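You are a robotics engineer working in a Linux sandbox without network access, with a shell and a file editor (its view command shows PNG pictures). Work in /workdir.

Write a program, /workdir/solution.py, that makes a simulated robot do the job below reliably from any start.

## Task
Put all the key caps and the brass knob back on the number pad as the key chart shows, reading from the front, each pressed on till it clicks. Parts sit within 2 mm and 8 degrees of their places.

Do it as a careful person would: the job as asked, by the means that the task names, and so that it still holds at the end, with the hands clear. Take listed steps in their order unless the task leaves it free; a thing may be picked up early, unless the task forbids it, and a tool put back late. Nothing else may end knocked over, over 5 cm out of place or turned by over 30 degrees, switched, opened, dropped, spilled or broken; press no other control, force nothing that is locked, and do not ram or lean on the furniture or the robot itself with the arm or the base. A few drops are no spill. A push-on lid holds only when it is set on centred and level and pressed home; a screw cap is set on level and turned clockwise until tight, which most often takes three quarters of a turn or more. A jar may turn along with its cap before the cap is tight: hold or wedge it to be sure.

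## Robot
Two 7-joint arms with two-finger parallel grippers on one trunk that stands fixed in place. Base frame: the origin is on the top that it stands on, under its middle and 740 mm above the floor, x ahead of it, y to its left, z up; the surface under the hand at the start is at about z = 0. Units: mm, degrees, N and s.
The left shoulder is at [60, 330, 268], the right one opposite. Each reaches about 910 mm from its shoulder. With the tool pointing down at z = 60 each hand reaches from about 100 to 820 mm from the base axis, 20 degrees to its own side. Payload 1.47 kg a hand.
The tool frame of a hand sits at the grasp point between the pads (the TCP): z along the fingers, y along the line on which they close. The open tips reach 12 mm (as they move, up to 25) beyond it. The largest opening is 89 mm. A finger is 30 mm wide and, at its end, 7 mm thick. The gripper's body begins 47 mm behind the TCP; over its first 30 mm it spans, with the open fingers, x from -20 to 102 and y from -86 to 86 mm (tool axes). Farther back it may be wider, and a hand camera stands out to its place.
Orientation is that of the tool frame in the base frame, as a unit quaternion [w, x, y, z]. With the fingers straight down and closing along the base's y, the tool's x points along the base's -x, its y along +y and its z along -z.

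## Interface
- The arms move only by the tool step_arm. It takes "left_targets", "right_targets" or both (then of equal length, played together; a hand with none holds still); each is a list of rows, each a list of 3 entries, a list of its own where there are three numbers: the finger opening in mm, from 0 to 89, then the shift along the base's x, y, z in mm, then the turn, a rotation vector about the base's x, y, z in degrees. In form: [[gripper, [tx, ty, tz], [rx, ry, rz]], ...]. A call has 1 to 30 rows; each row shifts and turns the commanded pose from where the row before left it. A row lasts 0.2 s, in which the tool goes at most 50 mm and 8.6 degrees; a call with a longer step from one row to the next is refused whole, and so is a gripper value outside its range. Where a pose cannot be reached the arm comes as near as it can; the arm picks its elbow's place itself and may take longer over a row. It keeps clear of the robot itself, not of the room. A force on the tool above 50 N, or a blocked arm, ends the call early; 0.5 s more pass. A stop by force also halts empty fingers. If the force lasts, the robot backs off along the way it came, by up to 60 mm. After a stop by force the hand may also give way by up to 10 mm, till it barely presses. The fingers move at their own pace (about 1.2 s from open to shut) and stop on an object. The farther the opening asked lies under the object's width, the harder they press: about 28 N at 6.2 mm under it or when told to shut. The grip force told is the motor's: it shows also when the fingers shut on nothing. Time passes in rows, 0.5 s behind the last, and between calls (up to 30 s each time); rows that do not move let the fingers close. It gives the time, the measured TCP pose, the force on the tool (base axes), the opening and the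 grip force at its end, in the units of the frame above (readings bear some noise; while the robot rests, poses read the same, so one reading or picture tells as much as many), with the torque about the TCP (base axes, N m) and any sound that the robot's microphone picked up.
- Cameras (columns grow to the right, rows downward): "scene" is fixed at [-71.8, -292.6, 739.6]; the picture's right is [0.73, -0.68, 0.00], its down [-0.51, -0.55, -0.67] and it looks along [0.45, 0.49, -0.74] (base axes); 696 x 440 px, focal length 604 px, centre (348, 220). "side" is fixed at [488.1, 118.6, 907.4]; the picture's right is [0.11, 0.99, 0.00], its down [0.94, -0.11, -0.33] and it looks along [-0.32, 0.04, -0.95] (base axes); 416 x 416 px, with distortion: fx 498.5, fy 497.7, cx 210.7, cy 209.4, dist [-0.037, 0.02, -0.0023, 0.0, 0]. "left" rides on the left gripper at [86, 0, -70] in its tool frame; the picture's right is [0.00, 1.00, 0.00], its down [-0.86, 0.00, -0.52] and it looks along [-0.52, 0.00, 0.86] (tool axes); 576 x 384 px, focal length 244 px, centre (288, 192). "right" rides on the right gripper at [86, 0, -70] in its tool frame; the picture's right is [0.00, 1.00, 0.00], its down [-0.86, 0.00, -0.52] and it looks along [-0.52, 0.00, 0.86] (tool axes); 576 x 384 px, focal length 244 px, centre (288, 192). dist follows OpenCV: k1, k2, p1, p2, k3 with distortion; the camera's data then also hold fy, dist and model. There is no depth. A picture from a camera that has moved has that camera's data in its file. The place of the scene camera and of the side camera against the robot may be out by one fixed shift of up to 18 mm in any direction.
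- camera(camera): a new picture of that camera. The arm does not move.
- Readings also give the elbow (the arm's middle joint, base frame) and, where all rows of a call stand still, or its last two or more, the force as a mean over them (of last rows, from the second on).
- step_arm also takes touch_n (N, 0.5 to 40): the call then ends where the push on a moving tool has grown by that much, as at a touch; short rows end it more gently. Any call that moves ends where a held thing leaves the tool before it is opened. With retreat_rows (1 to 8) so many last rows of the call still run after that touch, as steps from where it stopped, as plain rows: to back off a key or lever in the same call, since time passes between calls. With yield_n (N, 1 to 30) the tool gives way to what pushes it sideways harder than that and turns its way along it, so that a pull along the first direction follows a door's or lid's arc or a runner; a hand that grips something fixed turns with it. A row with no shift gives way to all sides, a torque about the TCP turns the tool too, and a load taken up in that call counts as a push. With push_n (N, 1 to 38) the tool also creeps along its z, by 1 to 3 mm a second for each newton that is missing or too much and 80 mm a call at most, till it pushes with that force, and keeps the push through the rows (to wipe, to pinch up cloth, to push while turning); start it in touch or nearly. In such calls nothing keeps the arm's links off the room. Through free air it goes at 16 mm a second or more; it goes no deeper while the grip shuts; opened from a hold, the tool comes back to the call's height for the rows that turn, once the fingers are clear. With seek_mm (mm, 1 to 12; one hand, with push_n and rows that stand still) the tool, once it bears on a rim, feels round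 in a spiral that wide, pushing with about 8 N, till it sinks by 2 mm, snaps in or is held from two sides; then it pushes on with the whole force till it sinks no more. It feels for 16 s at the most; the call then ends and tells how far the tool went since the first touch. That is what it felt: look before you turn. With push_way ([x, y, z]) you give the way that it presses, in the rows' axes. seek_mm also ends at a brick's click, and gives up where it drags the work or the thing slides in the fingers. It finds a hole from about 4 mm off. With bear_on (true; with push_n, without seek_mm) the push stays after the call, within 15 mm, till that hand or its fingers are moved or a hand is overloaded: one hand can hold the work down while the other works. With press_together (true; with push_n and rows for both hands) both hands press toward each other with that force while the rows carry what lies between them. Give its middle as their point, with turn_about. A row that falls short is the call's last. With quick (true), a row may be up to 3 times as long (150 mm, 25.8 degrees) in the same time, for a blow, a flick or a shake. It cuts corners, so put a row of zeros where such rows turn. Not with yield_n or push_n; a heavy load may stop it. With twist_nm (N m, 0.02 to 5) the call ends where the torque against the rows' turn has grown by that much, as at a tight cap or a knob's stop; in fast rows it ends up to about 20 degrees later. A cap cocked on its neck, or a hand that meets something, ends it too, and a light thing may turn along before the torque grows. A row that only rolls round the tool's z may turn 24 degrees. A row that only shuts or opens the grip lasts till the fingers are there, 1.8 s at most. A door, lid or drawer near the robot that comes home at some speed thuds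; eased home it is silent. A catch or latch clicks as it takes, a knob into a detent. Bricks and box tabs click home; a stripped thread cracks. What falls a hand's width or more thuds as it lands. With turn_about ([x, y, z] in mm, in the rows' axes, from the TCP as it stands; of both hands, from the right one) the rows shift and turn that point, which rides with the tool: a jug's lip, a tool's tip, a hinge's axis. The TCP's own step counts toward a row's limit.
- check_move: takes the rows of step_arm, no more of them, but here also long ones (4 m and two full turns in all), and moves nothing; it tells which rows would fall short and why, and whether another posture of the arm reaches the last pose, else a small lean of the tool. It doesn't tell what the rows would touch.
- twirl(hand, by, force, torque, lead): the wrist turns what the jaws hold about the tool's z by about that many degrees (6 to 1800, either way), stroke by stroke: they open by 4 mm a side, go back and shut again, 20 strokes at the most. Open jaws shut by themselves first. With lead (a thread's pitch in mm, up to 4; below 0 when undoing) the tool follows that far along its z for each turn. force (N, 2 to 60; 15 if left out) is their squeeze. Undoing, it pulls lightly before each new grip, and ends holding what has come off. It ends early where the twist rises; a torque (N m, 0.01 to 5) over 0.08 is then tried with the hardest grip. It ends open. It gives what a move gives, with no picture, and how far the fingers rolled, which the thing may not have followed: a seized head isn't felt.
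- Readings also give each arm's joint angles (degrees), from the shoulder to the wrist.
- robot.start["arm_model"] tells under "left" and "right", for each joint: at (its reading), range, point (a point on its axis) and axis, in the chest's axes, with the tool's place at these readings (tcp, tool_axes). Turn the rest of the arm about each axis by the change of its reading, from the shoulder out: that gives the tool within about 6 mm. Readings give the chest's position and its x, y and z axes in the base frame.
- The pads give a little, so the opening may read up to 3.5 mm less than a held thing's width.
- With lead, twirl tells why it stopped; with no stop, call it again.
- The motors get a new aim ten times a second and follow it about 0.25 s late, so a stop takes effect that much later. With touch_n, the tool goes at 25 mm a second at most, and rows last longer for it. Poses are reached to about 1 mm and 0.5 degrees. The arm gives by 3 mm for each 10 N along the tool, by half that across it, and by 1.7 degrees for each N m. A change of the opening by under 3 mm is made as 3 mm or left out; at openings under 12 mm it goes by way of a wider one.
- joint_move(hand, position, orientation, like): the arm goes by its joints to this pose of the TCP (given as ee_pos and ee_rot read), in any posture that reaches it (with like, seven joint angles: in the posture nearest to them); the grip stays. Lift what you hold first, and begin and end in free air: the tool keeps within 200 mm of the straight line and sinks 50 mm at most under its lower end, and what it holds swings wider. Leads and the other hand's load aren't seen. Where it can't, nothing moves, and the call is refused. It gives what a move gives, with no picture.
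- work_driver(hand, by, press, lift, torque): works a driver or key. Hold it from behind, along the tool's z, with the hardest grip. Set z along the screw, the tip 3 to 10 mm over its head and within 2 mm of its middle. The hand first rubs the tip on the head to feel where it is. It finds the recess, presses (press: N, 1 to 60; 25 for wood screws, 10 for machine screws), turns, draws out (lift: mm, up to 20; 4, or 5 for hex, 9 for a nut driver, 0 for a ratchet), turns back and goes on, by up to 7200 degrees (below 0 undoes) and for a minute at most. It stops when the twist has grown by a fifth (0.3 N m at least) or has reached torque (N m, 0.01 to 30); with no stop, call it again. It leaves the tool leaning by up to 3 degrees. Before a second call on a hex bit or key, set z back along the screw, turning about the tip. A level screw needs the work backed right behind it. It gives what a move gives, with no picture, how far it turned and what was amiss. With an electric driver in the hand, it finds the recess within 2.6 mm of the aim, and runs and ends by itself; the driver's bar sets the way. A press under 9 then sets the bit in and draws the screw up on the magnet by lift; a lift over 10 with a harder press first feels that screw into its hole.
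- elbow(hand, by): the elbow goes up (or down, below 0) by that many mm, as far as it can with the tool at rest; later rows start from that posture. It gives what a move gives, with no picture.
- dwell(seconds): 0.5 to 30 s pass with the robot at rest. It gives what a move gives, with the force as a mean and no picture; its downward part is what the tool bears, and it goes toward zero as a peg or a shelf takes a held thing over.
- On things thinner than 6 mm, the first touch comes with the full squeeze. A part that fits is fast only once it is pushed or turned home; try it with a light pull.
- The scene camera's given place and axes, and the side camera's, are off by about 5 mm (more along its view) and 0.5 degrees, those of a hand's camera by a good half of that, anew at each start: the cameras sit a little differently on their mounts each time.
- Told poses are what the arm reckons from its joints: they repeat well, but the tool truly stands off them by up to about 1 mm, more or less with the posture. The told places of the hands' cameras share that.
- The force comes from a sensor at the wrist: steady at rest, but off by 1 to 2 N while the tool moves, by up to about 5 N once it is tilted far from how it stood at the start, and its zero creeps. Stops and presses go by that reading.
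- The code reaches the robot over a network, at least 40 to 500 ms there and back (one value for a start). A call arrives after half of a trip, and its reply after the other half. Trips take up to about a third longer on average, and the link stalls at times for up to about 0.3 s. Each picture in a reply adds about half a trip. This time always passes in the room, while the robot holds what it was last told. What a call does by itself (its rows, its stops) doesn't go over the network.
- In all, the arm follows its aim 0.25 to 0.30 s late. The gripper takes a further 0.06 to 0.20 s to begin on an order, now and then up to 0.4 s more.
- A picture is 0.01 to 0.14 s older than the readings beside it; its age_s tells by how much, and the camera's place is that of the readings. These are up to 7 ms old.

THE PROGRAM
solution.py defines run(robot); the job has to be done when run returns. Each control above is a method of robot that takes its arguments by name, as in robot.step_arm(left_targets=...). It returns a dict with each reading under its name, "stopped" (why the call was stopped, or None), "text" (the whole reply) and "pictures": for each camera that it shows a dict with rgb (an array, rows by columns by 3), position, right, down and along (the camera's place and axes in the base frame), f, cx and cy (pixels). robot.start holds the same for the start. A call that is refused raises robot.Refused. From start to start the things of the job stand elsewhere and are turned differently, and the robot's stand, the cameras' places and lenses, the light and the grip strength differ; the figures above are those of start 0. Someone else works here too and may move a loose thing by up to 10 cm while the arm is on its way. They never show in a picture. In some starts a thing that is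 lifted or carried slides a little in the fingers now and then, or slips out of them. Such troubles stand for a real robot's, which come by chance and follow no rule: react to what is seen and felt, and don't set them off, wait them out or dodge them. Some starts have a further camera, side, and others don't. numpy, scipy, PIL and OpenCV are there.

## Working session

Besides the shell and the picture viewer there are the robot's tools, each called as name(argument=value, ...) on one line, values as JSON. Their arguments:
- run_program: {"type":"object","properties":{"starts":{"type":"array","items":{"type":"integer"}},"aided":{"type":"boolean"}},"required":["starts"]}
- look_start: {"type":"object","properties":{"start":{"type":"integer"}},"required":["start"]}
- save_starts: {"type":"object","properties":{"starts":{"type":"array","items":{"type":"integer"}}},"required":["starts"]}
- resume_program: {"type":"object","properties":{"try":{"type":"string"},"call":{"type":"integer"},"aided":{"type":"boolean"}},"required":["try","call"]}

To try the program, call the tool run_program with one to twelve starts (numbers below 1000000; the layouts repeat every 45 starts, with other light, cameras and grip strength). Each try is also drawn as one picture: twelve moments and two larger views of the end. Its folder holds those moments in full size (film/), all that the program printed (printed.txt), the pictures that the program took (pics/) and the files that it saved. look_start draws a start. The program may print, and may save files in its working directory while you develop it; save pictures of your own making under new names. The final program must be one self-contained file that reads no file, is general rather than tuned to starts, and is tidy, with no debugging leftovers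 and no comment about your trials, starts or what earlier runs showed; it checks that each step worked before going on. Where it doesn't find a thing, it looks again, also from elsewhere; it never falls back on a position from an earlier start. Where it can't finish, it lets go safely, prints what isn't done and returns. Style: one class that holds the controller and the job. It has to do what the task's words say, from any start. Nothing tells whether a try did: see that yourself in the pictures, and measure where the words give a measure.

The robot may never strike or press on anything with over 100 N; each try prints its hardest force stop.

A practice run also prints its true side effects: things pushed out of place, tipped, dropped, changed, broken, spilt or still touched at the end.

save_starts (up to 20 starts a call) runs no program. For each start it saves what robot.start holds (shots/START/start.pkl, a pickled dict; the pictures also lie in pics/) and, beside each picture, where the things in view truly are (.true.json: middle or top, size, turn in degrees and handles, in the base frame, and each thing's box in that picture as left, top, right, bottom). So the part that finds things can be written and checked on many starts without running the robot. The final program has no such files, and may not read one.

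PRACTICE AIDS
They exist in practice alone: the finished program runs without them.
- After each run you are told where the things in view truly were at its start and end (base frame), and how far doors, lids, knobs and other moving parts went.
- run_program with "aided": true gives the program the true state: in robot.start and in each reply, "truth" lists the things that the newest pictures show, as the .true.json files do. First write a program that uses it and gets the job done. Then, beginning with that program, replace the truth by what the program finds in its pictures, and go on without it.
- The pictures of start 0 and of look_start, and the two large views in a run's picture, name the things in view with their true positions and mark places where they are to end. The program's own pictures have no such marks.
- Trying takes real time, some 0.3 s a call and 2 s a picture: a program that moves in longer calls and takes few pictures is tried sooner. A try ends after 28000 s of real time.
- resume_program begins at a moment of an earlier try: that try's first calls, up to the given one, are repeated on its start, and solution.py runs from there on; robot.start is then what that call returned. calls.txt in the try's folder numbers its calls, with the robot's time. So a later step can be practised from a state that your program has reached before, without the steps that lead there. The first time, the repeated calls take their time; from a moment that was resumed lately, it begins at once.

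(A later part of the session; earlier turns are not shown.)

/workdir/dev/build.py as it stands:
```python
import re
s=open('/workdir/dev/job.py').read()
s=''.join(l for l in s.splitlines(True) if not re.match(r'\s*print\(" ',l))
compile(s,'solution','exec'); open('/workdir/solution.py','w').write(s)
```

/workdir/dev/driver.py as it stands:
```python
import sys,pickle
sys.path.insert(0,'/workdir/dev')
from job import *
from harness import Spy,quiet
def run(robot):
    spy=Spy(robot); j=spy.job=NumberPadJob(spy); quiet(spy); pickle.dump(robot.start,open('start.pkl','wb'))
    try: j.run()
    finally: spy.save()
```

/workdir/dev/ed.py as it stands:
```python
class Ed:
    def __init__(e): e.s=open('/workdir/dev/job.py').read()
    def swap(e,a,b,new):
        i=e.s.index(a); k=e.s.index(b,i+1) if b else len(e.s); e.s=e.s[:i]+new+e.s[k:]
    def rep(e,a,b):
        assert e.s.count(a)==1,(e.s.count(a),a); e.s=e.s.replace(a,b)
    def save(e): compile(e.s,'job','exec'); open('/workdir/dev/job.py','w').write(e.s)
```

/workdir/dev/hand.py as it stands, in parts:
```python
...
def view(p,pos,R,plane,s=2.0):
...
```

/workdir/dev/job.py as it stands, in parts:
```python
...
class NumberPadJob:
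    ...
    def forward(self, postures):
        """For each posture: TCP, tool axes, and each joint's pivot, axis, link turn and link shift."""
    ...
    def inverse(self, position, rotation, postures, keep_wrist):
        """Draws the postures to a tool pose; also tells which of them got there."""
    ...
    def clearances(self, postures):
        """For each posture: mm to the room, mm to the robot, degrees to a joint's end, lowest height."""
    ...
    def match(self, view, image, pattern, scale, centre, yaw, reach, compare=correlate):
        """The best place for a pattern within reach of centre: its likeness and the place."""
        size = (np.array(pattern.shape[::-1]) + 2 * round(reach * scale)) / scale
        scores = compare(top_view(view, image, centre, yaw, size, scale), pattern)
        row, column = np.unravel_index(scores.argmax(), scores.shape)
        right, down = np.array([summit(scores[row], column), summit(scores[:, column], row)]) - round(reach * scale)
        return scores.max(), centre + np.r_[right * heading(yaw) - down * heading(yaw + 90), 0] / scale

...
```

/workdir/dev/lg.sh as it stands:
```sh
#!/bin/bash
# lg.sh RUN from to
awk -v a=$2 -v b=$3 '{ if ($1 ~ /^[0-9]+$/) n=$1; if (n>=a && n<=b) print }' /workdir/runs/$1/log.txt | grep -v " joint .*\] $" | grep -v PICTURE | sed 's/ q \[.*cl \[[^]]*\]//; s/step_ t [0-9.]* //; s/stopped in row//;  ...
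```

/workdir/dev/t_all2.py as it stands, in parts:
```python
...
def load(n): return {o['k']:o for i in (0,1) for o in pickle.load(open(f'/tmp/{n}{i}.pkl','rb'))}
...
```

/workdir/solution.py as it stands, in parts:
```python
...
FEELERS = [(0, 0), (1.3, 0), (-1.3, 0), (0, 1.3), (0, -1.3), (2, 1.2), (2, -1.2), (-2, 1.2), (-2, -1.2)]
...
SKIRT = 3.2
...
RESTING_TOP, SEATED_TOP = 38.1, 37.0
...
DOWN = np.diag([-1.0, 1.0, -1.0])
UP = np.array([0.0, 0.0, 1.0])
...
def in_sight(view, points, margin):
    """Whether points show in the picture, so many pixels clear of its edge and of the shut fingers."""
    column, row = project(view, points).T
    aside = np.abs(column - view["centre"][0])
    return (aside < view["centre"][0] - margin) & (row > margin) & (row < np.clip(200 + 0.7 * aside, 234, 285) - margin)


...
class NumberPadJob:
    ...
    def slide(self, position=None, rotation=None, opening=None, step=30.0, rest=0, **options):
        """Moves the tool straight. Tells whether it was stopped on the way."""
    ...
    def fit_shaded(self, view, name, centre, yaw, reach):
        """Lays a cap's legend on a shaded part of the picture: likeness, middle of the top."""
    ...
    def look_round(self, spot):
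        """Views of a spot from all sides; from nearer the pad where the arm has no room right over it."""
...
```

```bash
cd /workdir/dev; python - <<'E'
from ed import Ed
e=Ed()
e.rep('''RESTING_TOP, SEATED_TOP = 38.1, 37.0
''','''RESTING_TOP, SEATED_TOP = 38.1, 37.0
# A held cap's legend shows so far below the top that the fingers felt.
LEGEND_DEPTH = 0.7
''')
e.rep('''        self.mount = np.zeros(6)
''','''        self.mount = np.zeros(6)
        self.camera_readings = []
''')
e.rep('''        axes = self.rotation @ DOWN
        camera = view["position"] - self.position - self.rotation @ held
        local = dict(view, position=camera @ axes, axes=view["axes"] @ axes)
''','''        self.camera_readings.append(np.vstack([view["position"] - self.position, view["axes"]]) @ self.rotation @ DOWN)
        camera = np.mean(self.camera_readings, 0)
        local = dict(view, position=camera[0] - DOWN @ held, axes=camera[1:])
''')
e.rep('''self.fit_shaded(local, name, np.zeros(3), -grip.turn, reach)
        return score, held + DOWN @ shift''','''self.fit_shaded(local, name, -LEGEND_DEPTH * UP, -grip.turn, reach)
        return score, held + DOWN @ np.r_[shift[:2], 0]''')
e.rep('''        for shift in [(0, 0)] * 6 if hemmed_in else FEELERS:''','''        for count, shift in enumerate([(0, 0)] * 6 if hemmed_in else FEELERS):''')
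e.rep('''np.linalg.norm(miss[:2]) < 0.8:''','''np.linalg.norm(miss[:2]) < 0.6 + 0.1 * count:''')
e.rep('''self.slide(opening=hold.width - 7, rest=2)''','''self.slide(opening=hold.width - SKIRT - 6, rest=2)''')
e.rep('''                shown = in_sight(view, points, 36) & (away < 110)
''','''                shown = in_sight(view, points, 36) & (away < 110)
            else:
                self.look_round(spot)
''')
e.save()
E
python lint.py; cp driver.py ../solution.py
```

```text
undefined attrs set() unused {'run'}
undefined set() unused {'PITCH', 'run'}
lines 1552 long [992, 1100, 1246]
```

run_program(starts=[1012,1013,1014,1015,1016,1017,1018,1019,1020,1021,1022,1023], aided=true)

```text
start 1012: the program ran to its end; ended at 1326 s after 867 calls; force stops 0; side effects: none; picture: runs/037_start1012/film.png
truly, at the start (base frame, mm): brass knob middle [224.0, 60.0, 12.0], turned 91.0 degrees; lock key cap middle [280.0, 482.0, 10.0], turned -172.0 degrees; divide key cap middle [289.0, 108.0, 10.0], turned -95.0 degrees; times key cap middle [330.0, 427.0, 10.0], turned -90.0 degrees; minus key cap middle [355.0, 110.0, 10.0], turned -84.0 degrees; seven key cap middle [290.0, 62.0, 10.0], turned -179.0 degrees; eight key cap middle [356.0, 64.0, 10.0], turned 1.0 degrees; nine key cap middle [339.0, 489.0, 10.0], turned 178.0 degrees; plus key cap middle [185.0, 482.0, 10.0], turned -144.0 degrees; four key cap middle [198.0, 426.0, 10.0], turned -84.0 degrees; five key cap middle [223.0, 106.0, 10.0], turned -79.0 degrees; six key cap middle [266.0, 445.0, 10.0], turned -52.0 degrees; one key cap middle [288.0, 154.0, 10.0], turned -81.0 degrees; two key cap middle [330.0, 381.0, 10.0], turned -98.0 degrees; three key cap middle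 [354.0, 156.0, 10.0], turned -101.0 degrees; enter key cap middle [222.0, 152.0, 10.0], turned -89.0 degrees
truly, at the end (base frame, mm): brass knob middle [352.0, 231.0, 30.0], turned 124.0 degrees; lock key cap middle [322.0, 287.0, 31.0], turned -87.0 degrees; divide key cap middle [323.0, 268.0, 31.0], turned -88.0 degrees; times key cap middle [324.0, 248.0, 31.0], turned -87.0 degrees; minus key cap middle [325.0, 229.0, 31.0], turned -87.0 degrees; seven key cap middle [303.0, 286.0, 31.0], turned -88.0 degrees; eight key cap middle [304.0, 267.0, 31.0], turned -87.0 degrees; nine key cap middle [305.0, 248.0, 31.0], turned -88.0 degrees; plus key cap middle [296.0, 228.0, 31.0], turned -87.0 degrees; four key cap middle [284.0, 285.0, 31.0], turned -87.0 degrees; five key cap middle [285.0, 266.0, 31.0], turned -87.0 degrees; six key cap middle [286.0, 247.0, 31.0], turned -87.0 degrees; one key cap middle [265.0, 284.0, 31.0], turned -89.0 degrees; two key cap middle [266.0, 265.0, 31.0], turned -88.0 degrees; three key cap middle [267.0, 246.0, 31.0], turned -87.0 degrees; enter key cap middle [258.0, 226.0, 31.0], turned -84.0 degrees
[346] zero: it is no longer where it was seen
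[866] All the key caps and the knob are on the pad, and each has clicked.
min room 19 calls 866 t 1325.5

start 1013: the program ran to its end; ended at 1295 s after 827 calls; force stops 0; side effects: none; picture: runs/037_start1013/film.png
truly, at the start (base frame, mm): brass knob middle [242.0, -39.0, 12.0], turned 86.0 degrees; lock key cap middle [338.0, 380.0, 10.0], turned -127.0 degrees; divide key cap middle [311.0, 3.0, 10.0], turned -100.0 degrees; times key cap middle [376.0, 308.0, 10.0], turned -117.0 degrees; minus key cap middle [377.0, -1.0, 10.0], turned -89.0 degrees; seven key cap middle [308.0, -43.0, 10.0], turned 176.0 degrees; eight key cap middle [383.0, -36.0, 10.0], turned 48.0 degrees; nine key cap middle [397.0, 349.0, 10.0], turned -27.0 degrees; plus key cap middle [279.0, 410.0, 10.0], turned -117.0 degrees; four key cap middle [258.0, 369.0, 10.0], turned -111.0 degrees; five key cap middle [245.0, 7.0, 10.0], turned -84.0 degrees; six key cap middle [317.0, 339.0, 10.0], turned -105.0 degrees; one key cap middle [314.0, 49.0, 10.0], turned -86.0 degrees; two key cap middle [365.0, 244.0, 10.0], turned 165.0 degrees; three key cap middle [380.0, 45.0, 10.0], turned -106.0 degrees; enter key cap middle [248.0, 53.0, 10.0], turned -94.0 degrees
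truly, at the end (base frame, mm): brass knob middle [396.0, 114.0, 30.0], turned 110.0 degrees; lock key cap middle [373.0, 173.0, 31.0], turned -95.0 degrees; divide key cap middle [372.0, 154.0, 31.0], turned -94.0 degrees; times key cap middle [370.0, 135.0, 31.0], turned -95.0 degrees; minus key cap middle [369.0, 116.0, 31.0], turned -94.0 degrees; seven key cap middle [354.0, 175.0, 31.0], turned -95.0 degrees; eight key cap middle [353.0, 156.0, 31.0], turned -94.0 degrees; nine key cap middle [351.0, 137.0, 31.0], turned -93.0 degrees; plus key cap middle [340.0, 119.0, 31.0], turned -93.0 degrees; four key cap middle [335.0, 176.0, 31.0], turned -92.0 degrees; five key cap middle [334.0, 157.0, 31.0], turned -94.0 degrees; six key cap middle [332.0, 138.0, 31.0], turned -94.0 degrees; one key cap middle [316.0, 178.0, 31.0], turned -95.0 degrees; two key cap middle [315.0, 159.0, 31.0], turned -97.0 degrees; three key cap middle [313.0, 140.0, 31.0], turned -94.0 degrees; enter key cap middle [302.0, 122.0, 31.0], turned -94.0 degrees
[827] All the key caps and the knob are on the pad, and each has clicked.
min room 20 calls 827 t 1294.6

start 1014: the program ran to its end; ended at 1064 s after 739 calls; force stops 0; side effects: none; picture: runs/037_start1014/film.png
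truly, at the start (base frame, mm): brass knob middle [287.0, 32.0, 12.0], turned 91.0 degrees; lock key cap middle [379.0, 445.0, 10.0], turned -109.0 degrees; divide key cap middle [352.0, 79.0, 10.0], turned -95.0 degrees; times key cap middle [438.0, 389.0, 10.0], turned -99.0 degrees; minus key cap middle [418.0, 81.0, 10.0], turned -84.0 degrees; seven key cap middle [351.0, 21.0, 10.0], turned 39.0 degrees; eight key cap middle [419.0, 35.0, 10.0], turned 1.0 degrees; nine key cap middle [445.0, 435.0, 10.0], turned -9.0 degrees; plus key cap middle [314.0, 455.0, 10.0], turned -99.0 degrees; four key cap middle [307.0, 409.0, 10.0], turned -93.0 degrees; five key cap middle [286.0, 78.0, 10.0], turned -79.0 degrees; six key cap middle [372.0, 399.0, 10.0], turned -87.0 degrees; one key cap middle [335.0, 133.0, 10.0], turned -107.0 degrees; two key cap middle [412.0, 340.0, 10.0], turned -128.0 degrees; three key cap middle [417.0, 127.0, 10.0], turned -101.0 degrees; enter key cap middle [285.0, 124.0, 10.0], turned -89.0 degrees
truly, at the end (base frame, mm): brass knob middle [399.0, 196.0, 30.0], turned 150.0 degrees; lock key cap middle [373.0, 253.0, 31.0], turned -90.0 degrees; divide key cap middle [373.0, 234.0, 31.0], turned -91.0 degrees; times key cap middle [373.0, 215.0, 31.0], turned -91.0 degrees; minus key cap middle [372.0, 196.0, 31.0], turned -92.0 degrees; seven key cap middle [354.0, 253.0, 31.0], turned -91.0 degrees; eight key cap middle [354.0, 234.0, 31.0], turned -89.0 degrees; nine key cap middle [354.0, 215.0, 31.0], turned -91.0 degrees; plus key cap middle [344.0, 196.0, 31.0], turned -91.0 degrees; four key cap middle [335.0, 253.0, 31.0], turned -91.0 degrees; five key cap middle [335.0, 234.0, 31.0], turned -90.0 degrees;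 six key cap middle [334.0, 215.0, 31.0], turned -91.0 degrees; one key cap middle [316.0, 253.0, 31.0], turned -90.0 degrees; two key cap middle [315.0, 234.0, 32.0], turned -91.0 degrees; three key cap middle [315.0, 215.0, 31.0], turned -91.0 degrees; enter key cap middle [306.0, 196.0, 31.0], turned -90.0 degrees
[407] eight: something stands in the way
[429] eight: something stands in the way
[739] All the key caps and the knob are on the pad, and each has clicked.
min room 20 calls 739 t 1063.8

start 1015: the program ran to its end; ended at 951 s after 692 calls; force stops 0; side effects: none; picture: runs/037_start1015/film.png
truly, at the start (base frame, mm): brass knob middle [233.0, 305.0, 12.0], turned 92.0 degrees; lock key cap middle [181.0, 698.0, 10.0], turned 45.0 degrees; divide key cap middle [297.0, 354.0, 10.0], turned -94.0 degrees; times key cap middle [250.0, 645.0, 10.0], turned -86.0 degrees; minus key cap middle [363.0, 356.0, 10.0], turned -83.0 degrees; seven key cap middle [299.0, 308.0, 10.0], turned -178.0 degrees; eight key cap middle [375.0, 296.0, 10.0], turned -155.0 degrees; nine key cap middle [246.0, 691.0, 10.0], turned 4.0 degrees; plus key cap middle [115.0, 682.0, 10.0], turned -86.0 degrees; four key cap middle [118.0, 636.0, 10.0], turned -80.0 degrees; five key cap middle [231.0, 351.0, 10.0], turned -78.0 degrees; six key cap middle [184.0, 641.0, 10.0], turned -74.0 degrees; one key cap middle [295.0, 400.0, 10.0], turned -80.0 degrees; two key cap middle [253.0, 599.0, 10.0], turned -94.0 degrees; three key cap middle [361.0, 402.0, 10.0], turned -100.0 degrees; enter key cap middle [229.0, 397.0, 10.0], turned -88.0 degrees
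truly, at the end (base frame, mm): brass knob middle [346.0, 475.0, 30.0], turned 154.0 degrees; lock key cap middle [316.0, 531.0, 31.0], turned -88.0 degrees; divide key cap middle [317.0, 512.0, 31.0], turned -87.0 degrees; times key cap middle [318.0, 493.0, 31.0], turned -87.0 degrees; minus key cap middle [319.0, 474.0, 31.0], turned -87.0 degrees; seven key cap middle [297.0, 530.0, 31.0], turned -88.0 degrees; eight key cap middle [298.0, 511.0, 32.0], turned -83.0 degrees; nine key cap middle [299.0, 492.0, 31.0], turned -85.0 degrees; plus key cap middle [290.0, 473.0, 31.0], turned -88.0 degrees; four key cap middle [278.0, 529.0, 32.0], turned -88.0 degrees; five key cap middle [279.0, 510.0, 31.0], turned -88.0 degrees; six key cap middle [280.0, 491.0, 31.0], turned -88.0 degrees; one key cap middle [259.0, 529.0, 32.0], turned -89.0 degrees; two key cap middle [260.0, 509.0, 31.0], turned -91.0 degrees; three key cap middle [261.0, 490.0, 31.0], turned -88.0 degrees; enter key cap middle [252.0, 471.0, 31.0], turned -88.0 degrees
[692] All the key caps and the knob are on the pad, and each has clicked.
min room 12 calls 692 t 951.4

start 1016: the program ran to its end; ended at 1136 s after 711 calls; force stops 0; side effects: none; picture: runs/037_start1016/film.png
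truly, at the start (base frame, mm): brass knob middle [256.0, -67.0, 12.0], turned 86.0 degrees; lock key cap middle [329.0, 333.0, 10.0], turned -113.0 degrees; divide key cap middle [325.0, -26.0, 10.0], turned -100.0 degrees; times key cap middle [383.0, 274.0, 10.0], turned -103.0 degrees; minus key cap middle [391.0, -31.0, 10.0], turned -89.0 degrees; seven key cap middle [331.0, -87.0, 10.0], turned -107.0 degrees; eight key cap middle [388.0, -77.0, 10.0], turned -4.0 degrees; nine key cap middle [393.0, 318.0, 10.0], turned -13.0 degrees; plus key cap middle [284.0, 358.0, 10.0], turned 51.0 degrees; four key cap middle [254.0, 304.0, 10.0], turned -97.0 degrees; five key cap middle [259.0, -21.0, 10.0], turned -84.0 degrees; six key cap middle [318.0, 289.0, 10.0], turned -91.0 degrees; one key cap middle [329.0, 20.0, 10.0], turned -86.0 degrees; two key cap middle [372.0, 229.0, 10.0], turned -111.0 degrees; three key cap middle [376.0, 24.0, 10.0], turned 139.0 degrees; enter key cap middle [263.0, 25.0, 10.0], turned -94.0 degrees
truly, at the end (base frame, mm): brass knob middle [388.0, 87.0, 30.0], turned 171.0 degrees; lock key cap middle [366.0, 146.0, 31.0], turned -95.0 degrees; divide key cap middle [364.0, 127.0, 31.0], turned -94.0 degrees; times key cap middle [363.0, 108.0, 31.0], turned -94.0 degrees; minus key cap middle [361.0, 89.0, 31.0], turned -95.0 degrees; seven key cap middle [347.0, 147.0, 31.0], turned -94.0 degrees; eight key cap middle [345.0, 128.0, 31.0], turned -94.0 degrees; nine key cap middle [344.0, 109.0, 31.0], turned -95.0 degrees; plus key cap middle [333.0, 91.0, 31.0], turned -95.0 degrees; four key cap middle [328.0, 149.0, 31.0], turned -94.0 degrees; five key cap middle [326.0, 130.0, 31.0], turned -94.0 degrees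; six key cap middle [325.0, 111.0, 31.0], turned -95.0 degrees; one key cap middle [309.0, 150.0, 31.0], turned -95.0 degrees; two key cap middle [307.0, 131.0, 31.0], turned -93.0 degrees; three key cap middle [306.0, 112.0, 31.0], turned -91.0 degrees; enter key cap middle [295.0, 94.0, 31.0], turned -95.0 degrees
[650] plus: stopped in row 2 (left hand): the held thing left the tool; the commanded pose is now the measured one
[706] All the key caps and the knob are on the pad, and each has clicked.
min room 16 calls 706 t 1135.7

start 1017: the program ran to its end; ended at 1198 s after 764 calls; force stops 0; side effects: none; picture: runs/037_start1017/film.png
truly, at the start (base frame, mm): brass knob middle [227.0, 65.0, 12.0], turned 94.0 degrees; lock key cap middle [297.0, 495.0, 10.0], turned -97.0 degrees; divide key cap middle [290.0, 116.0, 10.0], turned -92.0 degrees; times key cap middle [365.0, 453.0, 10.0], turned -87.0 degrees; minus key cap middle [355.0, 121.0, 10.0], turned -81.0 degrees; seven key cap middle [293.0, 70.0, 10.0], turned -176.0 degrees; eight key cap middle [359.0, 75.0, 10.0], turned 4.0 degrees; nine key cap middle [363.0, 499.0, 10.0], turned 3.0 degrees; plus key cap middle [231.0, 492.0, 10.0], turned -87.0 degrees; four key cap middle [233.0, 446.0, 10.0], turned -81.0 degrees; five key cap middle [224.0, 111.0, 10.0], turned -76.0 degrees; six key cap middle [299.0, 449.0, 10.0], turned -75.0 degrees; one key cap middle [286.0, 162.0, 10.0], turned -78.0 degrees; two key cap middle [368.0, 407.0, 10.0], turned -95.0 degrees; three key cap middle [352.0, 167.0, 10.0], turned -98.0 degrees; enter key cap middle [220.0, 157.0, 10.0], turned -86.0 degrees
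truly, at the end (base frame, mm): brass knob middle [334.0, 238.0, 30.0], turned -166.0 degrees; lock key cap middle [303.0, 293.0, 31.0], turned -86.0 degrees; divide key cap middle [304.0, 274.0, 31.0], turned -86.0 degrees; times key cap middle [305.0, 255.0, 31.0], turned -86.0 degrees; minus key cap middle [307.0, 236.0, 31.0], turned -85.0 degrees; seven key cap middle [284.0, 291.0, 31.0], turned -86.0 degrees; eight key cap middle [285.0, 272.0, 31.0], turned -84.0 degrees; nine key cap middle [286.0, 253.0, 31.0], turned -87.0 degrees; plus key cap middle [278.0, 234.0, 31.0], turned -86.0 degrees; four key cap middle [265.0, 290.0, 31.0], turned -85.0 degrees; five key cap middle [266.0, 271.0, 31.0], turned -85.0 degrees; six key cap middle [267.0, 252.0, 31.0], turned -86.0 degrees; one key cap middle [246.0, 288.0, 31.0], turned -86.0 degrees; two key cap middle [247.0, 269.0, 31.0], turned -86.0 degrees; three key cap middle [248.0, 250.0, 31.0], turned -85.0 degrees; enter key cap middle [240.0, 231.0, 31.0], turned -85.0 degrees
[622] plus: stopped (left hand): the held thing left the tool; the commanded pose is now the measured one
[716] knob: it is no longer where it was seen
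[763] All the key caps and the knob are on the pad, and each has clicked.
min room 10 calls 763 t 1197.7

start 1018: the program ran to its end; ended at 1139 s after 779 calls; force stops 0; side effects: none; picture: runs/037_start1018/film.png
truly, at the start (base frame, mm): brass knob middle [207.0, 240.0, 12.0], turned 94.0 degrees; lock key cap middle [164.0, 662.0, 10.0], turned -77.0 degrees; divide key cap middle [270.0, 291.0, 10.0], turned -92.0 degrees; times key cap middle [242.0, 646.0, 10.0], turned -67.0 degrees; minus key cap middle [335.0, 295.0, 10.0], turned -81.0 degrees; seven key cap middle [273.0, 245.0, 10.0], turned -176.0 degrees; eight key cap middle [339.0, 249.0, 10.0], turned 4.0 degrees; nine key cap middle [224.0, 688.0, 10.0], turned 23.0 degrees; plus key cap middle [103.0, 636.0, 10.0], turned -67.0 degrees; four key cap middle [108.0, 600.0, 10.0], turned 48.0 degrees; five key cap middle [204.0, 286.0, 10.0], turned -76.0 degrees; six key cap middle [182.0, 620.0, 10.0], turned -55.0 degrees; one key cap middle [266.0, 337.0, 10.0], turned -78.0 degrees; two key cap middle [243.0, 604.0, 10.0], turned -155.0 degrees; three key cap middle [332.0, 341.0, 10.0], turned -98.0 degrees; enter key cap middle [201.0, 332.0, 10.0], turned -86.0 degrees
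truly, at the end (base frame, mm): brass knob middle [312.0, 414.0, 30.0], turned -52.0 degrees; lock key cap middle [280.0, 469.0, 31.0], turned -85.0 degrees; divide key cap middle [282.0, 450.0, 31.0], turned -85.0 degrees; times key cap middle [283.0, 431.0, 31.0], turned -85.0 degrees; minus key cap middle [285.0, 412.0, 31.0], turned -87.0 degrees; seven key cap middle [261.0, 468.0, 31.0], turned -88.0 degrees; eight key cap middle [263.0, 449.0, 31.0], turned -84.0 degrees; nine key cap middle [264.0, 430.0, 31.0], turned -86.0 degrees; plus key cap middle [256.0, 410.0, 31.0], turned -84.0 degrees; four key cap middle [242.0, 466.0, 31.0], turned -86.0 degrees; five key cap middle [244.0, 447.0, 31.0], turned -85.0 degrees; six key cap middle [245.0, 428.0, 31.0], turned -86.0 degrees; one key cap middle [223.0, 464.0, 31.0], turned -86.0 degrees; two key cap middle [225.0, 446.0, 31.0], turned -85.0 degrees; three key cap middle [226.0, 427.0, 31.0], turned -86.0 degrees; enter key cap middle [219.0, 407.0, 31.0], turned -85.0 degrees
[416] eight: nothing was felt below the fingers
[619] enter: it does not lie as it was seen
[779] All the key caps and the knob are on the pad, and each has clicked.
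min room 24 calls 779 t 1139.3

start 1019: the program ran to its end; ended at 1323 s after 900 calls; force stops 0; side effects: none; picture: runs/037_start1019/film.png
truly, at the start (base frame, mm): brass knob middle [269.0, -58.0, 12.0], turned 84.0 degrees; lock key cap middle [290.0, 341.0, 10.0], turned -106.0 degrees; divide key cap middle [340.0, -19.0, 10.0], turned -102.0 degrees; times key cap middle [351.0, 288.0, 10.0], turned -96.0 degrees; minus key cap middle [405.0, -25.0, 10.0], turned -91.0 degrees; seven key cap middle [335.0, -65.0, 10.0], turned 174.0 degrees; eight key cap middle [401.0, -71.0, 10.0], turned -6.0 degrees; nine key cap middle [359.0, 348.0, 10.0], turned 98.0 degrees; plus key cap middle [224.0, 348.0, 10.0], turned -96.0 degrees; four key cap middle [235.0, 311.0, 10.0], turned -2.0 degrees; five key cap middle [274.0, -13.0, 10.0], turned -86.0 degrees; six key cap middle [285.0, 295.0, 10.0], turned -84.0 degrees; one key cap middle [335.0, 44.0, 10.0], turned -94.0 degrees; two key cap middle [345.0, 242.0, 10.0], turned -104.0 degrees; three key cap middle [410.0, 20.0, 10.0], turned -108.0 degrees; enter key cap middle [278.0, 33.0, 10.0], turned -96.0 degrees
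truly, at the end (base frame, mm): brass knob middle [404.0, 93.0, 30.0], turned 139.0 degrees; lock key cap middle [383.0, 153.0, 31.0], turned -94.0 degrees; divide key cap middle [381.0, 134.0, 31.0], turned -96.0 degrees; times key cap middle [379.0, 115.0, 31.0], turned -97.0 degrees; minus key cap middle [377.0, 96.0, 31.0], turned -95.0 degrees; seven key cap middle [364.0, 155.0, 31.0], turned -96.0 degrees; eight key cap middle [362.0, 136.0, 31.0], turned -96.0 degrees; nine key cap middle [360.0, 117.0, 31.0], turned -93.0 degrees; plus key cap middle [349.0, 99.0, 31.0], turned -95.0 degrees; four key cap middle [345.0, 156.0, 31.0], turned -95.0 degrees; five key cap middle [343.0, 137.0, 31.0], turned -96.0 degrees; six key cap middle [341.0, 118.0, 31.0], turned -96.0 degrees; one key cap middle [326.0, 158.0, 31.0], turned -96.0 degrees; two key cap middle [324.0, 139.0, 31.0], turned -96.0 degrees; three key cap middle [322.0, 120.0, 31.0], turned -96.0 degrees; enter key cap middle [311.0, 102.0, 31.0], turned -96.0 degrees
[203] five: it is no longer where it was seen
[798] plus: stopped (left hand): the held thing left the tool; the commanded pose is now the measured one
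[900] All the key caps and the knob are on the pad, and each has clicked.
min room 21 calls 900 t 1322.6

start 1020: the program ran to its end; ended at 1138 s after 811 calls; force stops 0; side effects: none; picture: runs/037_start1020/film.png
truly, at the start (base frame, mm): brass knob middle [254.0, -52.0, 12.0], turned 86.0 degrees; lock key cap middle [351.0, 340.0, 10.0], turned -115.0 degrees; divide key cap middle [323.0, -11.0, 10.0], turned -100.0 degrees; times key cap middle [404.0, 279.0, 10.0], turned -105.0 degrees; minus key cap middle [389.0, -16.0, 10.0], turned -89.0 degrees; seven key cap middle [319.0, -57.0, 10.0], turned 176.0 degrees; eight key cap middle [385.0, -62.0, 10.0], turned -4.0 degrees; nine key cap middle [434.0, 332.0, 10.0], turned -63.0 degrees; plus key cap middle [288.0, 357.0, 10.0], turned -105.0 degrees; four key cap middle [276.0, 313.0, 10.0], turned -99.0 degrees; five key cap middle [257.0, -6.0, 10.0], turned -84.0 degrees; six key cap middle [340.0, 296.0, 10.0], turned -93.0 degrees; one key cap middle [326.0, 35.0, 10.0], turned -86.0 degrees; two key cap middle [392.0, 234.0, 10.0], turned -113.0 degrees; three key cap middle [406.0, 37.0, 10.0], turned 93.0 degrees; enter key cap middle [260.0, 40.0, 10.0], turned -94.0 degrees
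truly, at the end (base frame, mm): brass knob middle [384.0, 101.0, 30.0], turned 171.0 degrees; lock key cap middle [361.0, 160.0, 31.0], turned -94.0 degrees; divide key cap middle [359.0, 141.0, 31.0], turned -93.0 degrees; times key cap middle [358.0, 122.0, 31.0], turned -95.0 degrees; minus key cap middle [357.0, 102.0, 31.0], turned -93.0 degrees; seven key cap middle [342.0, 161.0, 31.0], turned -93.0 degrees; eight key cap middle [340.0, 142.0, 31.0], turned -93.0 degrees; nine key cap middle [339.0, 123.0, 31.0], turned -94.0 degrees; plus key cap middle [328.0, 104.0, 31.0], turned -94.0 degrees; four key cap middle [323.0, 162.0, 31.0], turned -94.0 degrees; five key cap middle [321.0, 143.0, 31.0], turned -94.0 degrees; six key cap middle [320.0, 124.0, 31.0], turned -94.0 degrees; one key cap middle [304.0, 163.0, 31.0], turned -93.0 degrees; two key cap middle [302.0, 144.0, 31.0], turned -94.0 degrees; three key cap middle [301.0, 125.0, 31.0], turned -93.0 degrees; enter key cap middle [290.0, 107.0, 31.0], turned -93.0 degrees
[70] lock: nothing was felt below the fingers
[275] five: stopped in row 2 (left hand): the held thing left the tool; the commanded pose is now the measured one
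[810] All the key caps and the knob are on the pad, and each has clicked.
min room -9 calls 810 t 1138.4

start 1021: the program ran to its end; ended at 1101 s after 700 calls; force stops 0; side effects: none; picture: runs/037_start1021/film.png
truly, at the start (base frame, mm): brass knob middle [218.0, 306.0, 12.0], turned 92.0 degrees; lock key cap middle [186.0, 696.0, 10.0], turned -93.0 degrees; divide key cap middle [283.0, 354.0, 10.0], turned -94.0 degrees; times key cap middle [257.0, 659.0, 10.0], turned -83.0 degrees; minus key cap middle [349.0, 356.0, 10.0], turned -83.0 degrees; seven key cap middle [284.0, 308.0, 10.0], turned -178.0 degrees; eight key cap middle [350.0, 310.0, 10.0], turned 2.0 degrees; nine key cap middle [251.0, 704.0, 10.0], turned 7.0 degrees; plus key cap middle [120.0, 688.0, 10.0], turned -83.0 degrees; four key cap middle [126.0, 642.0, 10.0], turned -77.0 degrees; five key cap middle [217.0, 352.0, 10.0], turned -78.0 degrees; six key cap middle [192.0, 650.0, 10.0], turned -71.0 degrees; one key cap middle [291.0, 401.0, 10.0], turned 1.0 degrees; two key cap middle [263.0, 613.0, 10.0], turned -91.0 degrees; three key cap middle [329.0, 394.0, 10.0], turned 94.0 degrees; enter key cap middle [215.0, 398.0, 10.0], turned -88.0 degrees
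truly, at the end (base frame, mm): brass knob middle [346.0, 475.0, 30.0], turned 152.0 degrees; lock key cap middle [318.0, 531.0, 31.0], turned -90.0 degrees; divide key cap middle [318.0, 512.0, 31.0], turned -90.0 degrees; times key cap middle [319.0, 493.0, 31.0], turned -89.0 degrees; minus key cap middle [319.0, 474.0, 31.0], turned -90.0 degrees; seven key cap middle [299.0, 531.0, 31.0], turned -90.0 degrees; eight key cap middle [299.0, 512.0, 31.0], turned -91.0 degrees; nine key cap middle [299.0, 493.0, 31.0], turned -91.0 degrees; plus key cap middle [290.0, 474.0, 31.0], turned -89.0 degrees; four key cap middle [280.0, 531.0, 31.0], turned -90.0 degrees; five key cap middle [280.0, 512.0, 31.0], turned -89.0 degrees; six key cap middle [280.0, 493.0, 31.0], turned -88.0 degrees; one key cap middle [261.0, 531.0, 31.0], turned -93.0 degrees; two key cap middle [261.0, 512.0, 31.0], turned -88.0 degrees; three key cap middle [261.0, 493.0, 31.0], turned -90.0 degrees; enter key cap middle [252.0, 474.0, 31.0], turned -89.0 degrees
[365] seven: nothing was felt below the fingers
[700] All the key caps and the knob are on the pad, and each has clicked.
min room 28 calls 700 t 1101.1

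start 1022: the program ran to its end; ended at 1111 s after 813 calls; force stops 0; side effects: none; picture: runs/037_start1022/film.png
truly, at the start (base frame, mm): brass knob middle [238.0, -67.0, 12.0], turned 84.0 degrees; lock key cap middle [345.0, 357.0, 10.0], turned -28.0 degrees; divide key cap middle [308.0, -28.0, 10.0], turned -102.0 degrees; times key cap middle [374.0, 287.0, 10.0], turned -108.0 degrees; minus key cap middle [374.0, -35.0, 10.0], turned -91.0 degrees; seven key cap middle [303.0, -74.0, 10.0], turned 174.0 degrees; eight key cap middle [369.0, -81.0, 10.0], turned -6.0 degrees; nine key cap middle [388.0, 331.0, 10.0], turned -18.0 degrees; plus key cap middle [262.0, 371.0, 10.0], turned -108.0 degrees; four key cap middle [248.0, 327.0, 10.0], turned -102.0 degrees; five key cap middle [242.0, -22.0, 10.0], turned -86.0 degrees; six key cap middle [311.0, 307.0, 10.0], turned -96.0 degrees; one key cap middle [313.0, 18.0, 10.0], turned -88.0 degrees; two key cap middle [373.0, 229.0, 10.0], turned 162.0 degrees; three key cap middle [378.0, 11.0, 10.0], turned -108.0 degrees; enter key cap middle [247.0, 24.0, 10.0], turned -96.0 degrees
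truly, at the end (base frame, mm): brass knob middle [373.0, 83.0, 30.0], turned 168.0 degrees; lock key cap middle [352.0, 143.0, 31.0], turned -96.0 degrees; divide key cap middle [350.0, 124.0, 31.0], turned -96.0 degrees; times key cap middle [348.0, 105.0, 31.0], turned -95.0 degrees; minus key cap middle [346.0, 86.0, 31.0], turned -95.0 degrees; seven key cap middle [333.0, 145.0, 31.0], turned -96.0 degrees; eight key cap middle [331.0, 126.0, 31.0], turned -97.0 degrees; nine key cap middle [329.0, 107.0, 31.0], turned -96.0 degrees; plus key cap middle [318.0, 89.0, 31.0], turned -98.0 degrees; four key cap middle [314.0, 147.0, 31.0], turned -96.0 degrees; five key cap middle [312.0, 128.0, 31.0], turned -96.0 degrees; six key cap middle [310.0, 109.0, 31.0], turned -96.0 degrees; one key cap middle [295.0, 149.0, 31.0], turned -96.0 degrees; two key cap middle [293.0, 130.0, 31.0], turned -95.0 degrees; three key cap middle [292.0, 111.0, 31.0], turned -95.0 degrees; enter key cap middle [280.0, 93.0, 31.0], turned -96.0 degrees
[813] All the key caps and the knob are on the pad, and each has clicked.
min room 10 calls 813 t 1111.3

start 1023: the program ran to its end; ended at 935 s after 701 calls; force stops 0; side effects: none; picture: runs/037_start1023/film.png
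truly, at the start (base frame, mm): brass knob middle [238.0, 211.0, 12.0], turned 89.0 degrees; lock key cap middle [218.0, 596.0, 10.0], turned -163.0 degrees; divide key cap middle [305.0, 256.0, 10.0], turned -97.0 degrees; times key cap middle [272.0, 569.0, 10.0], turned -80.0 degrees; minus key cap middle [371.0, 256.0, 10.0], turned -86.0 degrees; seven key cap middle [324.0, 221.0, 10.0], turned 37.0 degrees; eight key cap middle [378.0, 218.0, 10.0], turned 37.0 degrees; nine key cap middle [264.0, 615.0, 10.0], turned 10.0 degrees; plus key cap middle [149.0, 601.0, 10.0], turned -123.0 degrees; four key cap middle [142.0, 546.0, 10.0], turned -74.0 degrees; five key cap middle [239.0, 257.0, 10.0], turned -81.0 degrees; six key cap middle [207.0, 558.0, 10.0], turned -68.0 degrees; one key cap middle [305.0, 302.0, 10.0], turned -83.0 degrees; two key cap middle [280.0, 524.0, 10.0], turned -88.0 degrees; three key cap middle [371.0, 302.0, 10.0], turned -103.0 degrees; enter key cap middle [239.0, 303.0, 10.0], turned -91.0 degrees
truly, at the end (base frame, mm): brass knob middle [359.0, 375.0, 30.0], turned 149.0 degrees; lock key cap middle [332.0, 432.0, 31.0], turned -90.0 degrees; divide key cap middle [332.0, 413.0, 31.0], turned -90.0 degrees; times key cap middle [332.0, 394.0, 31.0], turned -90.0 degrees; minus key cap middle [332.0, 375.0, 31.0], turned -90.0 degrees; seven key cap middle [313.0, 432.0, 31.0], turned -91.0 degrees; eight key cap middle [313.0, 413.0, 31.0], turned -90.0 degrees; nine key cap middle [313.0, 394.0, 31.0], turned -90.0 degrees; plus key cap middle [304.0, 375.0, 31.0], turned -90.0 degrees; four key cap middle [294.0, 432.0, 31.0], turned -90.0 degrees; five key cap middle [294.0, 413.0, 31.0], turned -91.0 degrees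; six key cap middle [294.0, 394.0, 31.0], turned -89.0 degrees; one key cap middle [275.0, 432.0, 31.0], turned -90.0 degrees; two key cap middle [275.0, 413.0, 31.0], turned -90.0 degrees; three key cap middle [275.0, 394.0, 31.0], turned -90.0 degrees; enter key cap middle [265.0, 375.0, 31.0], turned -89.0 degrees
[701] All the key caps and the knob are on the pad, and each has clicked.
min room 26 calls 701 t 935.1
```

```bash
cd /workdir/dev; python build.py; python t_bias.py 037; for r in "1016 644 650" "1017 615 622" "1019 791 798"; do set -- $r; echo == $1; grep "plus grip" ../runs/037_start$1/log.txt | head -1; ./lg.sh 037_start$1 $2 $3 | cut -c1-90; done; echo; ./lg.sh 037_start1014 404 408 | cut -c1-100;  ./lg.sh 037_start1014 426 430 | cut -c1-100; grep "cl \[ *-" ../runs/037_start1020/log.txt | cut -c1-150 | head -4; grep -h "^[a-z]*: .*left the tool" ../runs/03[1-7]*/printed.txt ../runs/03[1-7]*/log.txt | cut -d: -f1 | sort | uniq -c | tr '\n' ' '
```

```text
per run mean sd [0.21 0.19] 9.916666666666666
119 true [-0.18 -0.02] [0.53 0.45] pad axes [-0.02 -0.1 ]
grasp est sd [0.47 0.42] err [-0.55 -0.  ] [0.39 0.36]
1st est sd [0.39 0.32] err [-0.03 -0.04] [0.39 0.26]
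2nd est sd [0.31 0.32] err [-0.07 -0.04] [0.35 0.26]
3rd est sd [0.32 0.32] err [-0.06 -0.04] [0.35 0.26]
avg est sd [0.33 0.32] err [-0.05 -0.04] [0.36 0.26]
== 1016
   plus grip None 4.0
650 [293.7, 9.9, 68.1] F [-0.2, -0.6, 0.0] op 8.1 0.0 [' 2 : the held thing left the tool'
plus:  2 : the held thing left the tool; the commanded pose is now the measured one
== 1017
   plus grip (90, 0) 3.17
622 joint t 954.3 [388.6, 419.8, 87.5] F [0.6, -0.5, -0.4] op 9.2 0.0 ['stopped : the held
plus: stopped : the held thing left the tool; the commanded pose is now the measured one
== 1019
   plus grip None 4.0
791 [311.1, 16.7, 33.9] F [-0.2, 0.3, 0.3] op 24.8 0.1 
792 [311.1, 16.7, 33.8] F [-0.1, 0.2, 0.3] op 17.1 23.3 
   top 15.94 depth 7.12 opening 17.1 [ 0.4  0.2 17.9]
   held 0.97 [-1.   0.1]
794 [310.3, 16.6, 105.5] F [-0.1, 0.4, -0.1] op 17.1 23.3 
798 joint t 1155.2 [308.4, 130.1, 103.2] F [-0.2, 0.8, 0.2] op 8.0 0.0 ['stopped : the hel
plus: stopped : the held thing left the tool; the commanded pose is now the measured one

405 [418.2, 32.4, 82.1] F [-0.2, 0.5, 0.5] op 0.0 20.7 
407 [421.3, 33.5, 40.8] F [-0.2, 0.5, 1.4] op 0.0 22.2 [' 2 : touch']
eight: something stands in the way
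408 [421.4, 34.2, 105.0] F [0.0, 0.4, 0.5] op 0.0 21.2 
427 [418.3, 35.5, 81.6] F [-0.3, 0.4, 0.8] op 0.0 21.1 
429 [418.8, 36.6, 40.8] F [-0.2, 0.4, 1.6] op 0.0 22.3 [' 2 : touch']
eight: something stands in the way
430 [418.8, 35.7, 104.8] F [-0.4, 0.6, 0.7] op 0.0 21.1 
705 step_ t 970.1 [383.6, 101.0, 106.3] F [0.8, 0.2, -0.1] op 0.0 22.9 q [-69  11 104 142 -16  41  43]  cl [ -9 140  39  80] ['head pan, tilt: [11.7, 
      1 divide       1 dot       1 eight       4 enter       1 five       1 knob       3 lock       1 minus       8 nine       1 one       4 plus       2 seven       2 two       2 zero 
```

```bash
cd /workdir/dev; grep -E "^(70[1-8]) " ../runs/037_start1020/log.txt | cut -c1-260; grep -A3 -E "^(44[89]|45[0-2]) " ../runs/037_start1014/log.txt | cut -c1-130 | head -8;  grep -E "^(405|407) " ../runs/037_start1014/log.txt | cut -c1-130; python - <<'E'
import pickle,numpy as np
S=pickle.load(open('/workdir/runs/037_start1014/shots.pkl','rb'))
for k,s in enumerate(S):
    if 400<s['n']<455: print(s['n'],s['tag'],[(t['centre'],t['tilt'],t['yaw']) for t in s['truth'] if t['name'].startswith('eight')]) if s['tag'].startswith('grasp') else 0
E
grep -h "plus grip" ../runs/03[27]*/log.txt | cut -c14- | tr '\n' ';' | cut -c1-700
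```

```text
701 PICTURE 110 skew_on_stem knob
702 step_ t 961.5 [383.0, 101.0, 76.6] F [0.7, -0.5, 0.4] op 0.0 23.1 q [-66  -7 102 143  12  35  22]  cl [ 60 132  37  50] ['head pan, tilt: [11.7, 60.0]']
703 step_ t 962.5 [383.6, 101.5, 64.9] F [0.7, 0.0, 0.1] op 0.0 22.8 q [-72 -10 108 143  18  34  18]  cl [ 54 130  37  39] ['head pan, tilt: [11.7, 60.0]']
704 step_ t 968.7 [383.6, 100.9, 61.6] F [-11.5, 6.5, 26.8] op 0.0 22.3 q [-74 -12 111 142  20  34  16]  cl [ 51 131  38  35] ['head pan, tilt: [11.7, 60.0]', 'heard: snap']
705 step_ t 970.1 [383.6, 101.0, 106.3] F [0.8, 0.2, -0.1] op 0.0 22.9 q [-69  11 104 142 -16  41  43]  cl [ -9 140  39  80] ['head pan, tilt: [11.7, 60.0]']
706 joint t 971.9 [366.9, 149.2, 91.2] F [0.7, 0.0, -0.1] op 0.0 22.9 q [-58   5  92 140 -15  52   3] 1 cl [ 15 144  40  65] ['head pan, tilt: [11.7, 60.0]']
707 joint t 973.5 [352.7, 190.5, 101.4] F [0.5, -0.2, -0.1] op 0.0 22.7 q [-50  -1  83 138 -11  62 -39] 0 cl [ 48 151  42  76] ['head pan, tilt: [11.7, 60.0]']
708 joint t 975.0 [323.1, 275.4, 86.3] F [0.6, -0.3, 0.0] op 0.0 22.9 q [-41 -14  62 149   0  59 -78] 3 cl [ 80 117  31  60] ['head pan, tilt: [11.7, 60.0]']
448 step_ t 668.5 [418.6, 31.6, 40.5] F [-0.4, 0.6, 1.8] op 0.0 22.2 q [-107  -53  126   93 -131  -59  -86]  cl [63 91 35 15] ['st
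449 step_ t 669.5 [418.7, 34.4, 45.0] F [-0.3, 0.4, 0.9] op 0.0 21.1 q [-107  -52  126   94 -131  -59  -86]  cl [65 91 35 19] 
450 step_ t 671.2 [418.8, 34.5, 44.8] F [-0.3, 0.7, 0.9] op 24.8 0.1 q [-107  -52  126   94 -131  -59  -86]  cl [65 91 35 19] 
451 step_ t 674.1 [418.7, 33.4, 34.2] F [-0.1, 0.6, 0.9] op 24.8 0.0 q [-108  -53  126   94 -130  -58  -87]  cl [60 92 36  8] 
452 step_ t 675.8 [418.8, 33.4, 34.4] F [-0.1, 0.5, 1.0] op 17.2 22.9 q [-108  -53  126   94 -130  -58  -87]  cl [60 92 36  8] 
   top 16.24 depth 6.82 opening 17.2 [ 0.6 -0.1 18.2]
453 PICTURE 74 set_on eight
   held 0.96 [-1.   0.1]
405 step_ t 588.9 [418.2, 32.4, 82.1] F [-0.2, 0.5, 0.5] op 0.0 20.7 q [-111  -45  133   91 -143  -59   12]  cl [102 105  31  56] 
407 step_ t 592.1 [421.3, 33.5, 40.8] F [-0.2, 0.5, 1.4] op 0.0 22.2 q [-114  -48  136   92 -141  -55   10]  cl [ 79 111  33  15] 
406 grasp eight [([419.0, 35.0, 10.0], 0, 1.0)]
428 grasp eight [([419.0, 35.0, 10.0], 0, 1.0)]
446 grasp eight [([419.0, 35.0, 10.0], 0, 1.0)]
(270, 0) 0.99;None 4.0;None 4.0;None 4.0;(270, 0) 0.29;(270, 0) 2.19;(90, 0) 3.03;(90, 0) 1.1;None 4.0;None 4.0;None 4.0;(270, 0) 0.35;None 4.0;None 4.0;None 4.0;(180, 0) 0.66;(90, 0) 0.42;None 4.0;None 4.0;None 4.0;(270, 0) 0.61;(90, 0) 2.22;None 4.0;None 4.0;None 4.0;None 4.0;(90, 0) 0.27;None 4.0;None 4.0;None 4.0;(90, 0) 0.25;None 4.0;None 4.0;None 4.0;(270, 0) 0.29;None 4.0;None 4.0;None 4.0;(270, 0) 0.42;(270, 0) 2.29;(90, 0) 0.88;None 4.0;None 4.0;None 4.0;(270, 0) 0.26;(90, 0) 3.17;(180, 0) 1.04;(90, 0) 1.02;None 4.0;None 4.0;None 4.0;(270, 0) 0.29;(90, 0) 0.14;None 4.0;None 4.0;None 4.0;(270, 0) 0.34;(90, 0) 0.9;None 4.0;None 4.0;None 4.0;(270, 0) 0.61;(90, 0) 0.42;
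```

```bash
cd /workdir/dev; cat > t_null.py <<'E'
import re,glob,sys,pickle,numpy as np
from job import *
np.set_printoptions(suppress=True,precision=0,linewidth=160)
A=[];L=[]
for d in sorted(glob.glob(f'/workdir/runs/{sys.argv[1]}*')):
    class F: start=pickle.load(open(d+'/start.pkl','rb'))
    j=NumberPadJob(F); st=pickle.load(open(d+'/states.pkl','rb')); j.__dict__.update(pickle.loads(st[max(st)])); prev=None
    for l in open(d+'/log.txt'):
        m=re.match(r'(\d+) (step_|joint) t (\S+) \[(.*?)\] F.* q \[(.*?)\].*cl \[(.*?)\]',l)
        if not m: continue
        p=np.array(m[4].split(','),float); q=np.array(m[5].split(),float); cl=np.array(m[6].split(),float)
        if m[2]=='step_' and prev and len(cl)==4 and len(prev[2])==4 and np.abs(q-prev[1])[:6].max()>3:
            t,R=(x[0] for x in j.forward(q[None])[:2]); qq,_=j.inverse(t,R,prev[1][None],False); pr=j.clearances(qq)[0][0]
            A.append((np.abs(qq[0]-q).max(),j.clearances(q[None])[0][0],pr,*(p-prev[0]),float(m[3])-prev[3])); L.append((d[-8:],m[1],prev[1],q))
        prev=p,q,cl,float(m[3])
A=np.array(A); print(len(A),np.percentile(A[:,0],[50,90,99,99.9]),np.percentile(A[:,1]-A[:,2],[0.1,1,10,50]))
up=(A[:,5]>15)&(np.abs(A[:,3:5]).max(1)<4); print('rise',up.sum(),(A[up,0]>15).sum(),'other',(~up).sum(),(A[~up,0]>15).sum())
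for i in np.argsort(A[:,1]-A[:,2])[:16]: print(*L[i],A[i])
print('low');
for i in np.argsort(A[:,1])[:8]: print(*L[i],A[i])
E
python t_null.py "03[23467]"
```

```text
7809 [0. 2. 5. 9.] [-11.  -6.  -1.  -0.]
rise 2175 0 other 5634 2
start129 819 [-57.  16.  86. 147. 150. -35.  60.] [-77.  20. 107. 145. 152. -44.  58.] [ 8. 69. 84. -0.  0. 44.  1.]
start117 627 [128. -16. -94. 147. 150. -35.  63.] [108. -20. -72. 145. 151. -44.  62.] [ 8. 62. 77.  0.  0. 44.  2.]
start117 484 [123. -17. -92. 147. 149. -35.  59.] [104. -20. -72. 145. 151. -44.  58.] [ 7. 53. 67. -0.  0. 44.  2.]
start136 31 [  84.  -17.  -78.  154.  147.  -33. -140.] [  69.  -27.  -60.  152.  147.  -46. -139.] [ 5. 69. 82. -0.  1. 51.  1.]
start136 231 [ 79. -20. -77. 153. 144. -36. 126.] [ 67. -28. -62. 152. 145. -47. 127.] [ 4. 62. 74. -1. -0. 44.  1.]
start136 353 [ 87. -21. -77. 155. 142. -35. 137.] [ 75. -29. -61. 153. 143. -47. 137.] [ 5. 65. 76. -0. -0. 49.  1.]
start136 296 [ 85. -17. -75. 153. 149. -34. 130.] [ 73. -25. -59. 152. 148. -45. 133.] [ 5. 82. 93. -1. -0. 44.  1.]
start123 467 [120. -28. -98. 149. 129. -37. -19.] [101. -31. -76. 145. 138. -50. -27.] [  4. 148. 159.  -0.  -0.  71.   2.]
_start99 438 [ 83. -23. -84. 158. 134. -32. -46.] [ 65. -34. -61. 154. 140. -50. -50.] [  4. 187. 198.   0.  -1.  71.   2.]
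start156 462 [-16.  19.  61. 142. -33.  32. -20.] [-53.  11. 101. 141. -16.  42. -32.] [ 5. 57. 68. -0.  0. 71.  2.]
start156 686 [-19.  17.  60. 144. -29.  30.  63.] [-62.  11. 106. 143. -16.  41.  54.] [ 6. 46. 57. -0.  0. 71.  2.]
start127 346 [ 73. -21. -74. 155. 144. -36. 123.] [ 63. -29. -60. 153. 144. -47. 124.] [ 4. 87. 98. -0. -0. 45.  2.]
start136 401 [  85.  -29. -102.  146.  130.  -38.   33.] [ 66. -29. -81. 142. 140. -50.  24.] [ 4. 43. 54. -0. -0. 71.  2.]
start114 590 [-44.  17.  71. 141. 151. -36.  48.] [-64.  13.  90. 138. 159. -43.  39.] [ 5. 55. 65.  0.  0. 44.  1.]
start106 343 [ 99. -23. -84. 157. 135. -33. -30.] [ 81. -33. -63. 153. 140. -50. -34.] [  4. 118. 128.   0.  -0.  67.   2.]
tart1023 506 [119. -28. -98. 149. 129. -37. -18.] [100. -31. -76. 145. 139. -50. -26.] [  4. 148. 159.  -0.  -0.  72.   2.]
low
tart1020 705 [-74. -12. 111. 142.  20.  34.  16.] [-69.  11. 104. 142. -16.  41.  43.] [ 2. -8. -4.  0.  0. 45.  1.]
start117 512 [ 96. -24. -68. 158. 141. -37. -23.] [ 88. -32. -56. 156. 143. -48. -24.] [ 1. -5. -3. -0.  0. 44.  1.]
start118 432 [  23.  -18.  -89.  142.  -29.   41. -110.] [  42.  -20. -110.  142.  -35.   34. -106.] [  4.  -1.  -1.   2.   1. -42.   3.]
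start118 436 [  41.  -20. -109.  142.  -35.   35. -106.] [  45.  -22. -114.  142.  -38.   33. -104.] [  0.  -1.  -1.   0.   0. -11.   3.]
start130 688 [  74.   17.  -97.  145. -151.  -40.   62.] [  54.   19.  -78.  147. -144.  -33.   55.] [  4.   0.   2.   1.   1. -42.   3.]
_start90 137 [ 108.   28. -125.  155. -147.  -46.  -42.] [ 105.   25. -121.  156. -146.  -42.  -41.] [  0.   1.   1.   0.   0. -19.   1.]
start130 692 [  55.   19.  -78.  147. -144.  -33.   55.] [  50.   20.  -74.  148. -141.  -32.   52.] [  0.   1.   1.   0.  -1. -11.   3.]
tart1003 237 [  50.   16.  -77.  151. -146.  -29. -120.] [  84.   21. -114.  148. -151.  -44. -115.] [11.  1.  9.  0. -0. 71.  2.]
```

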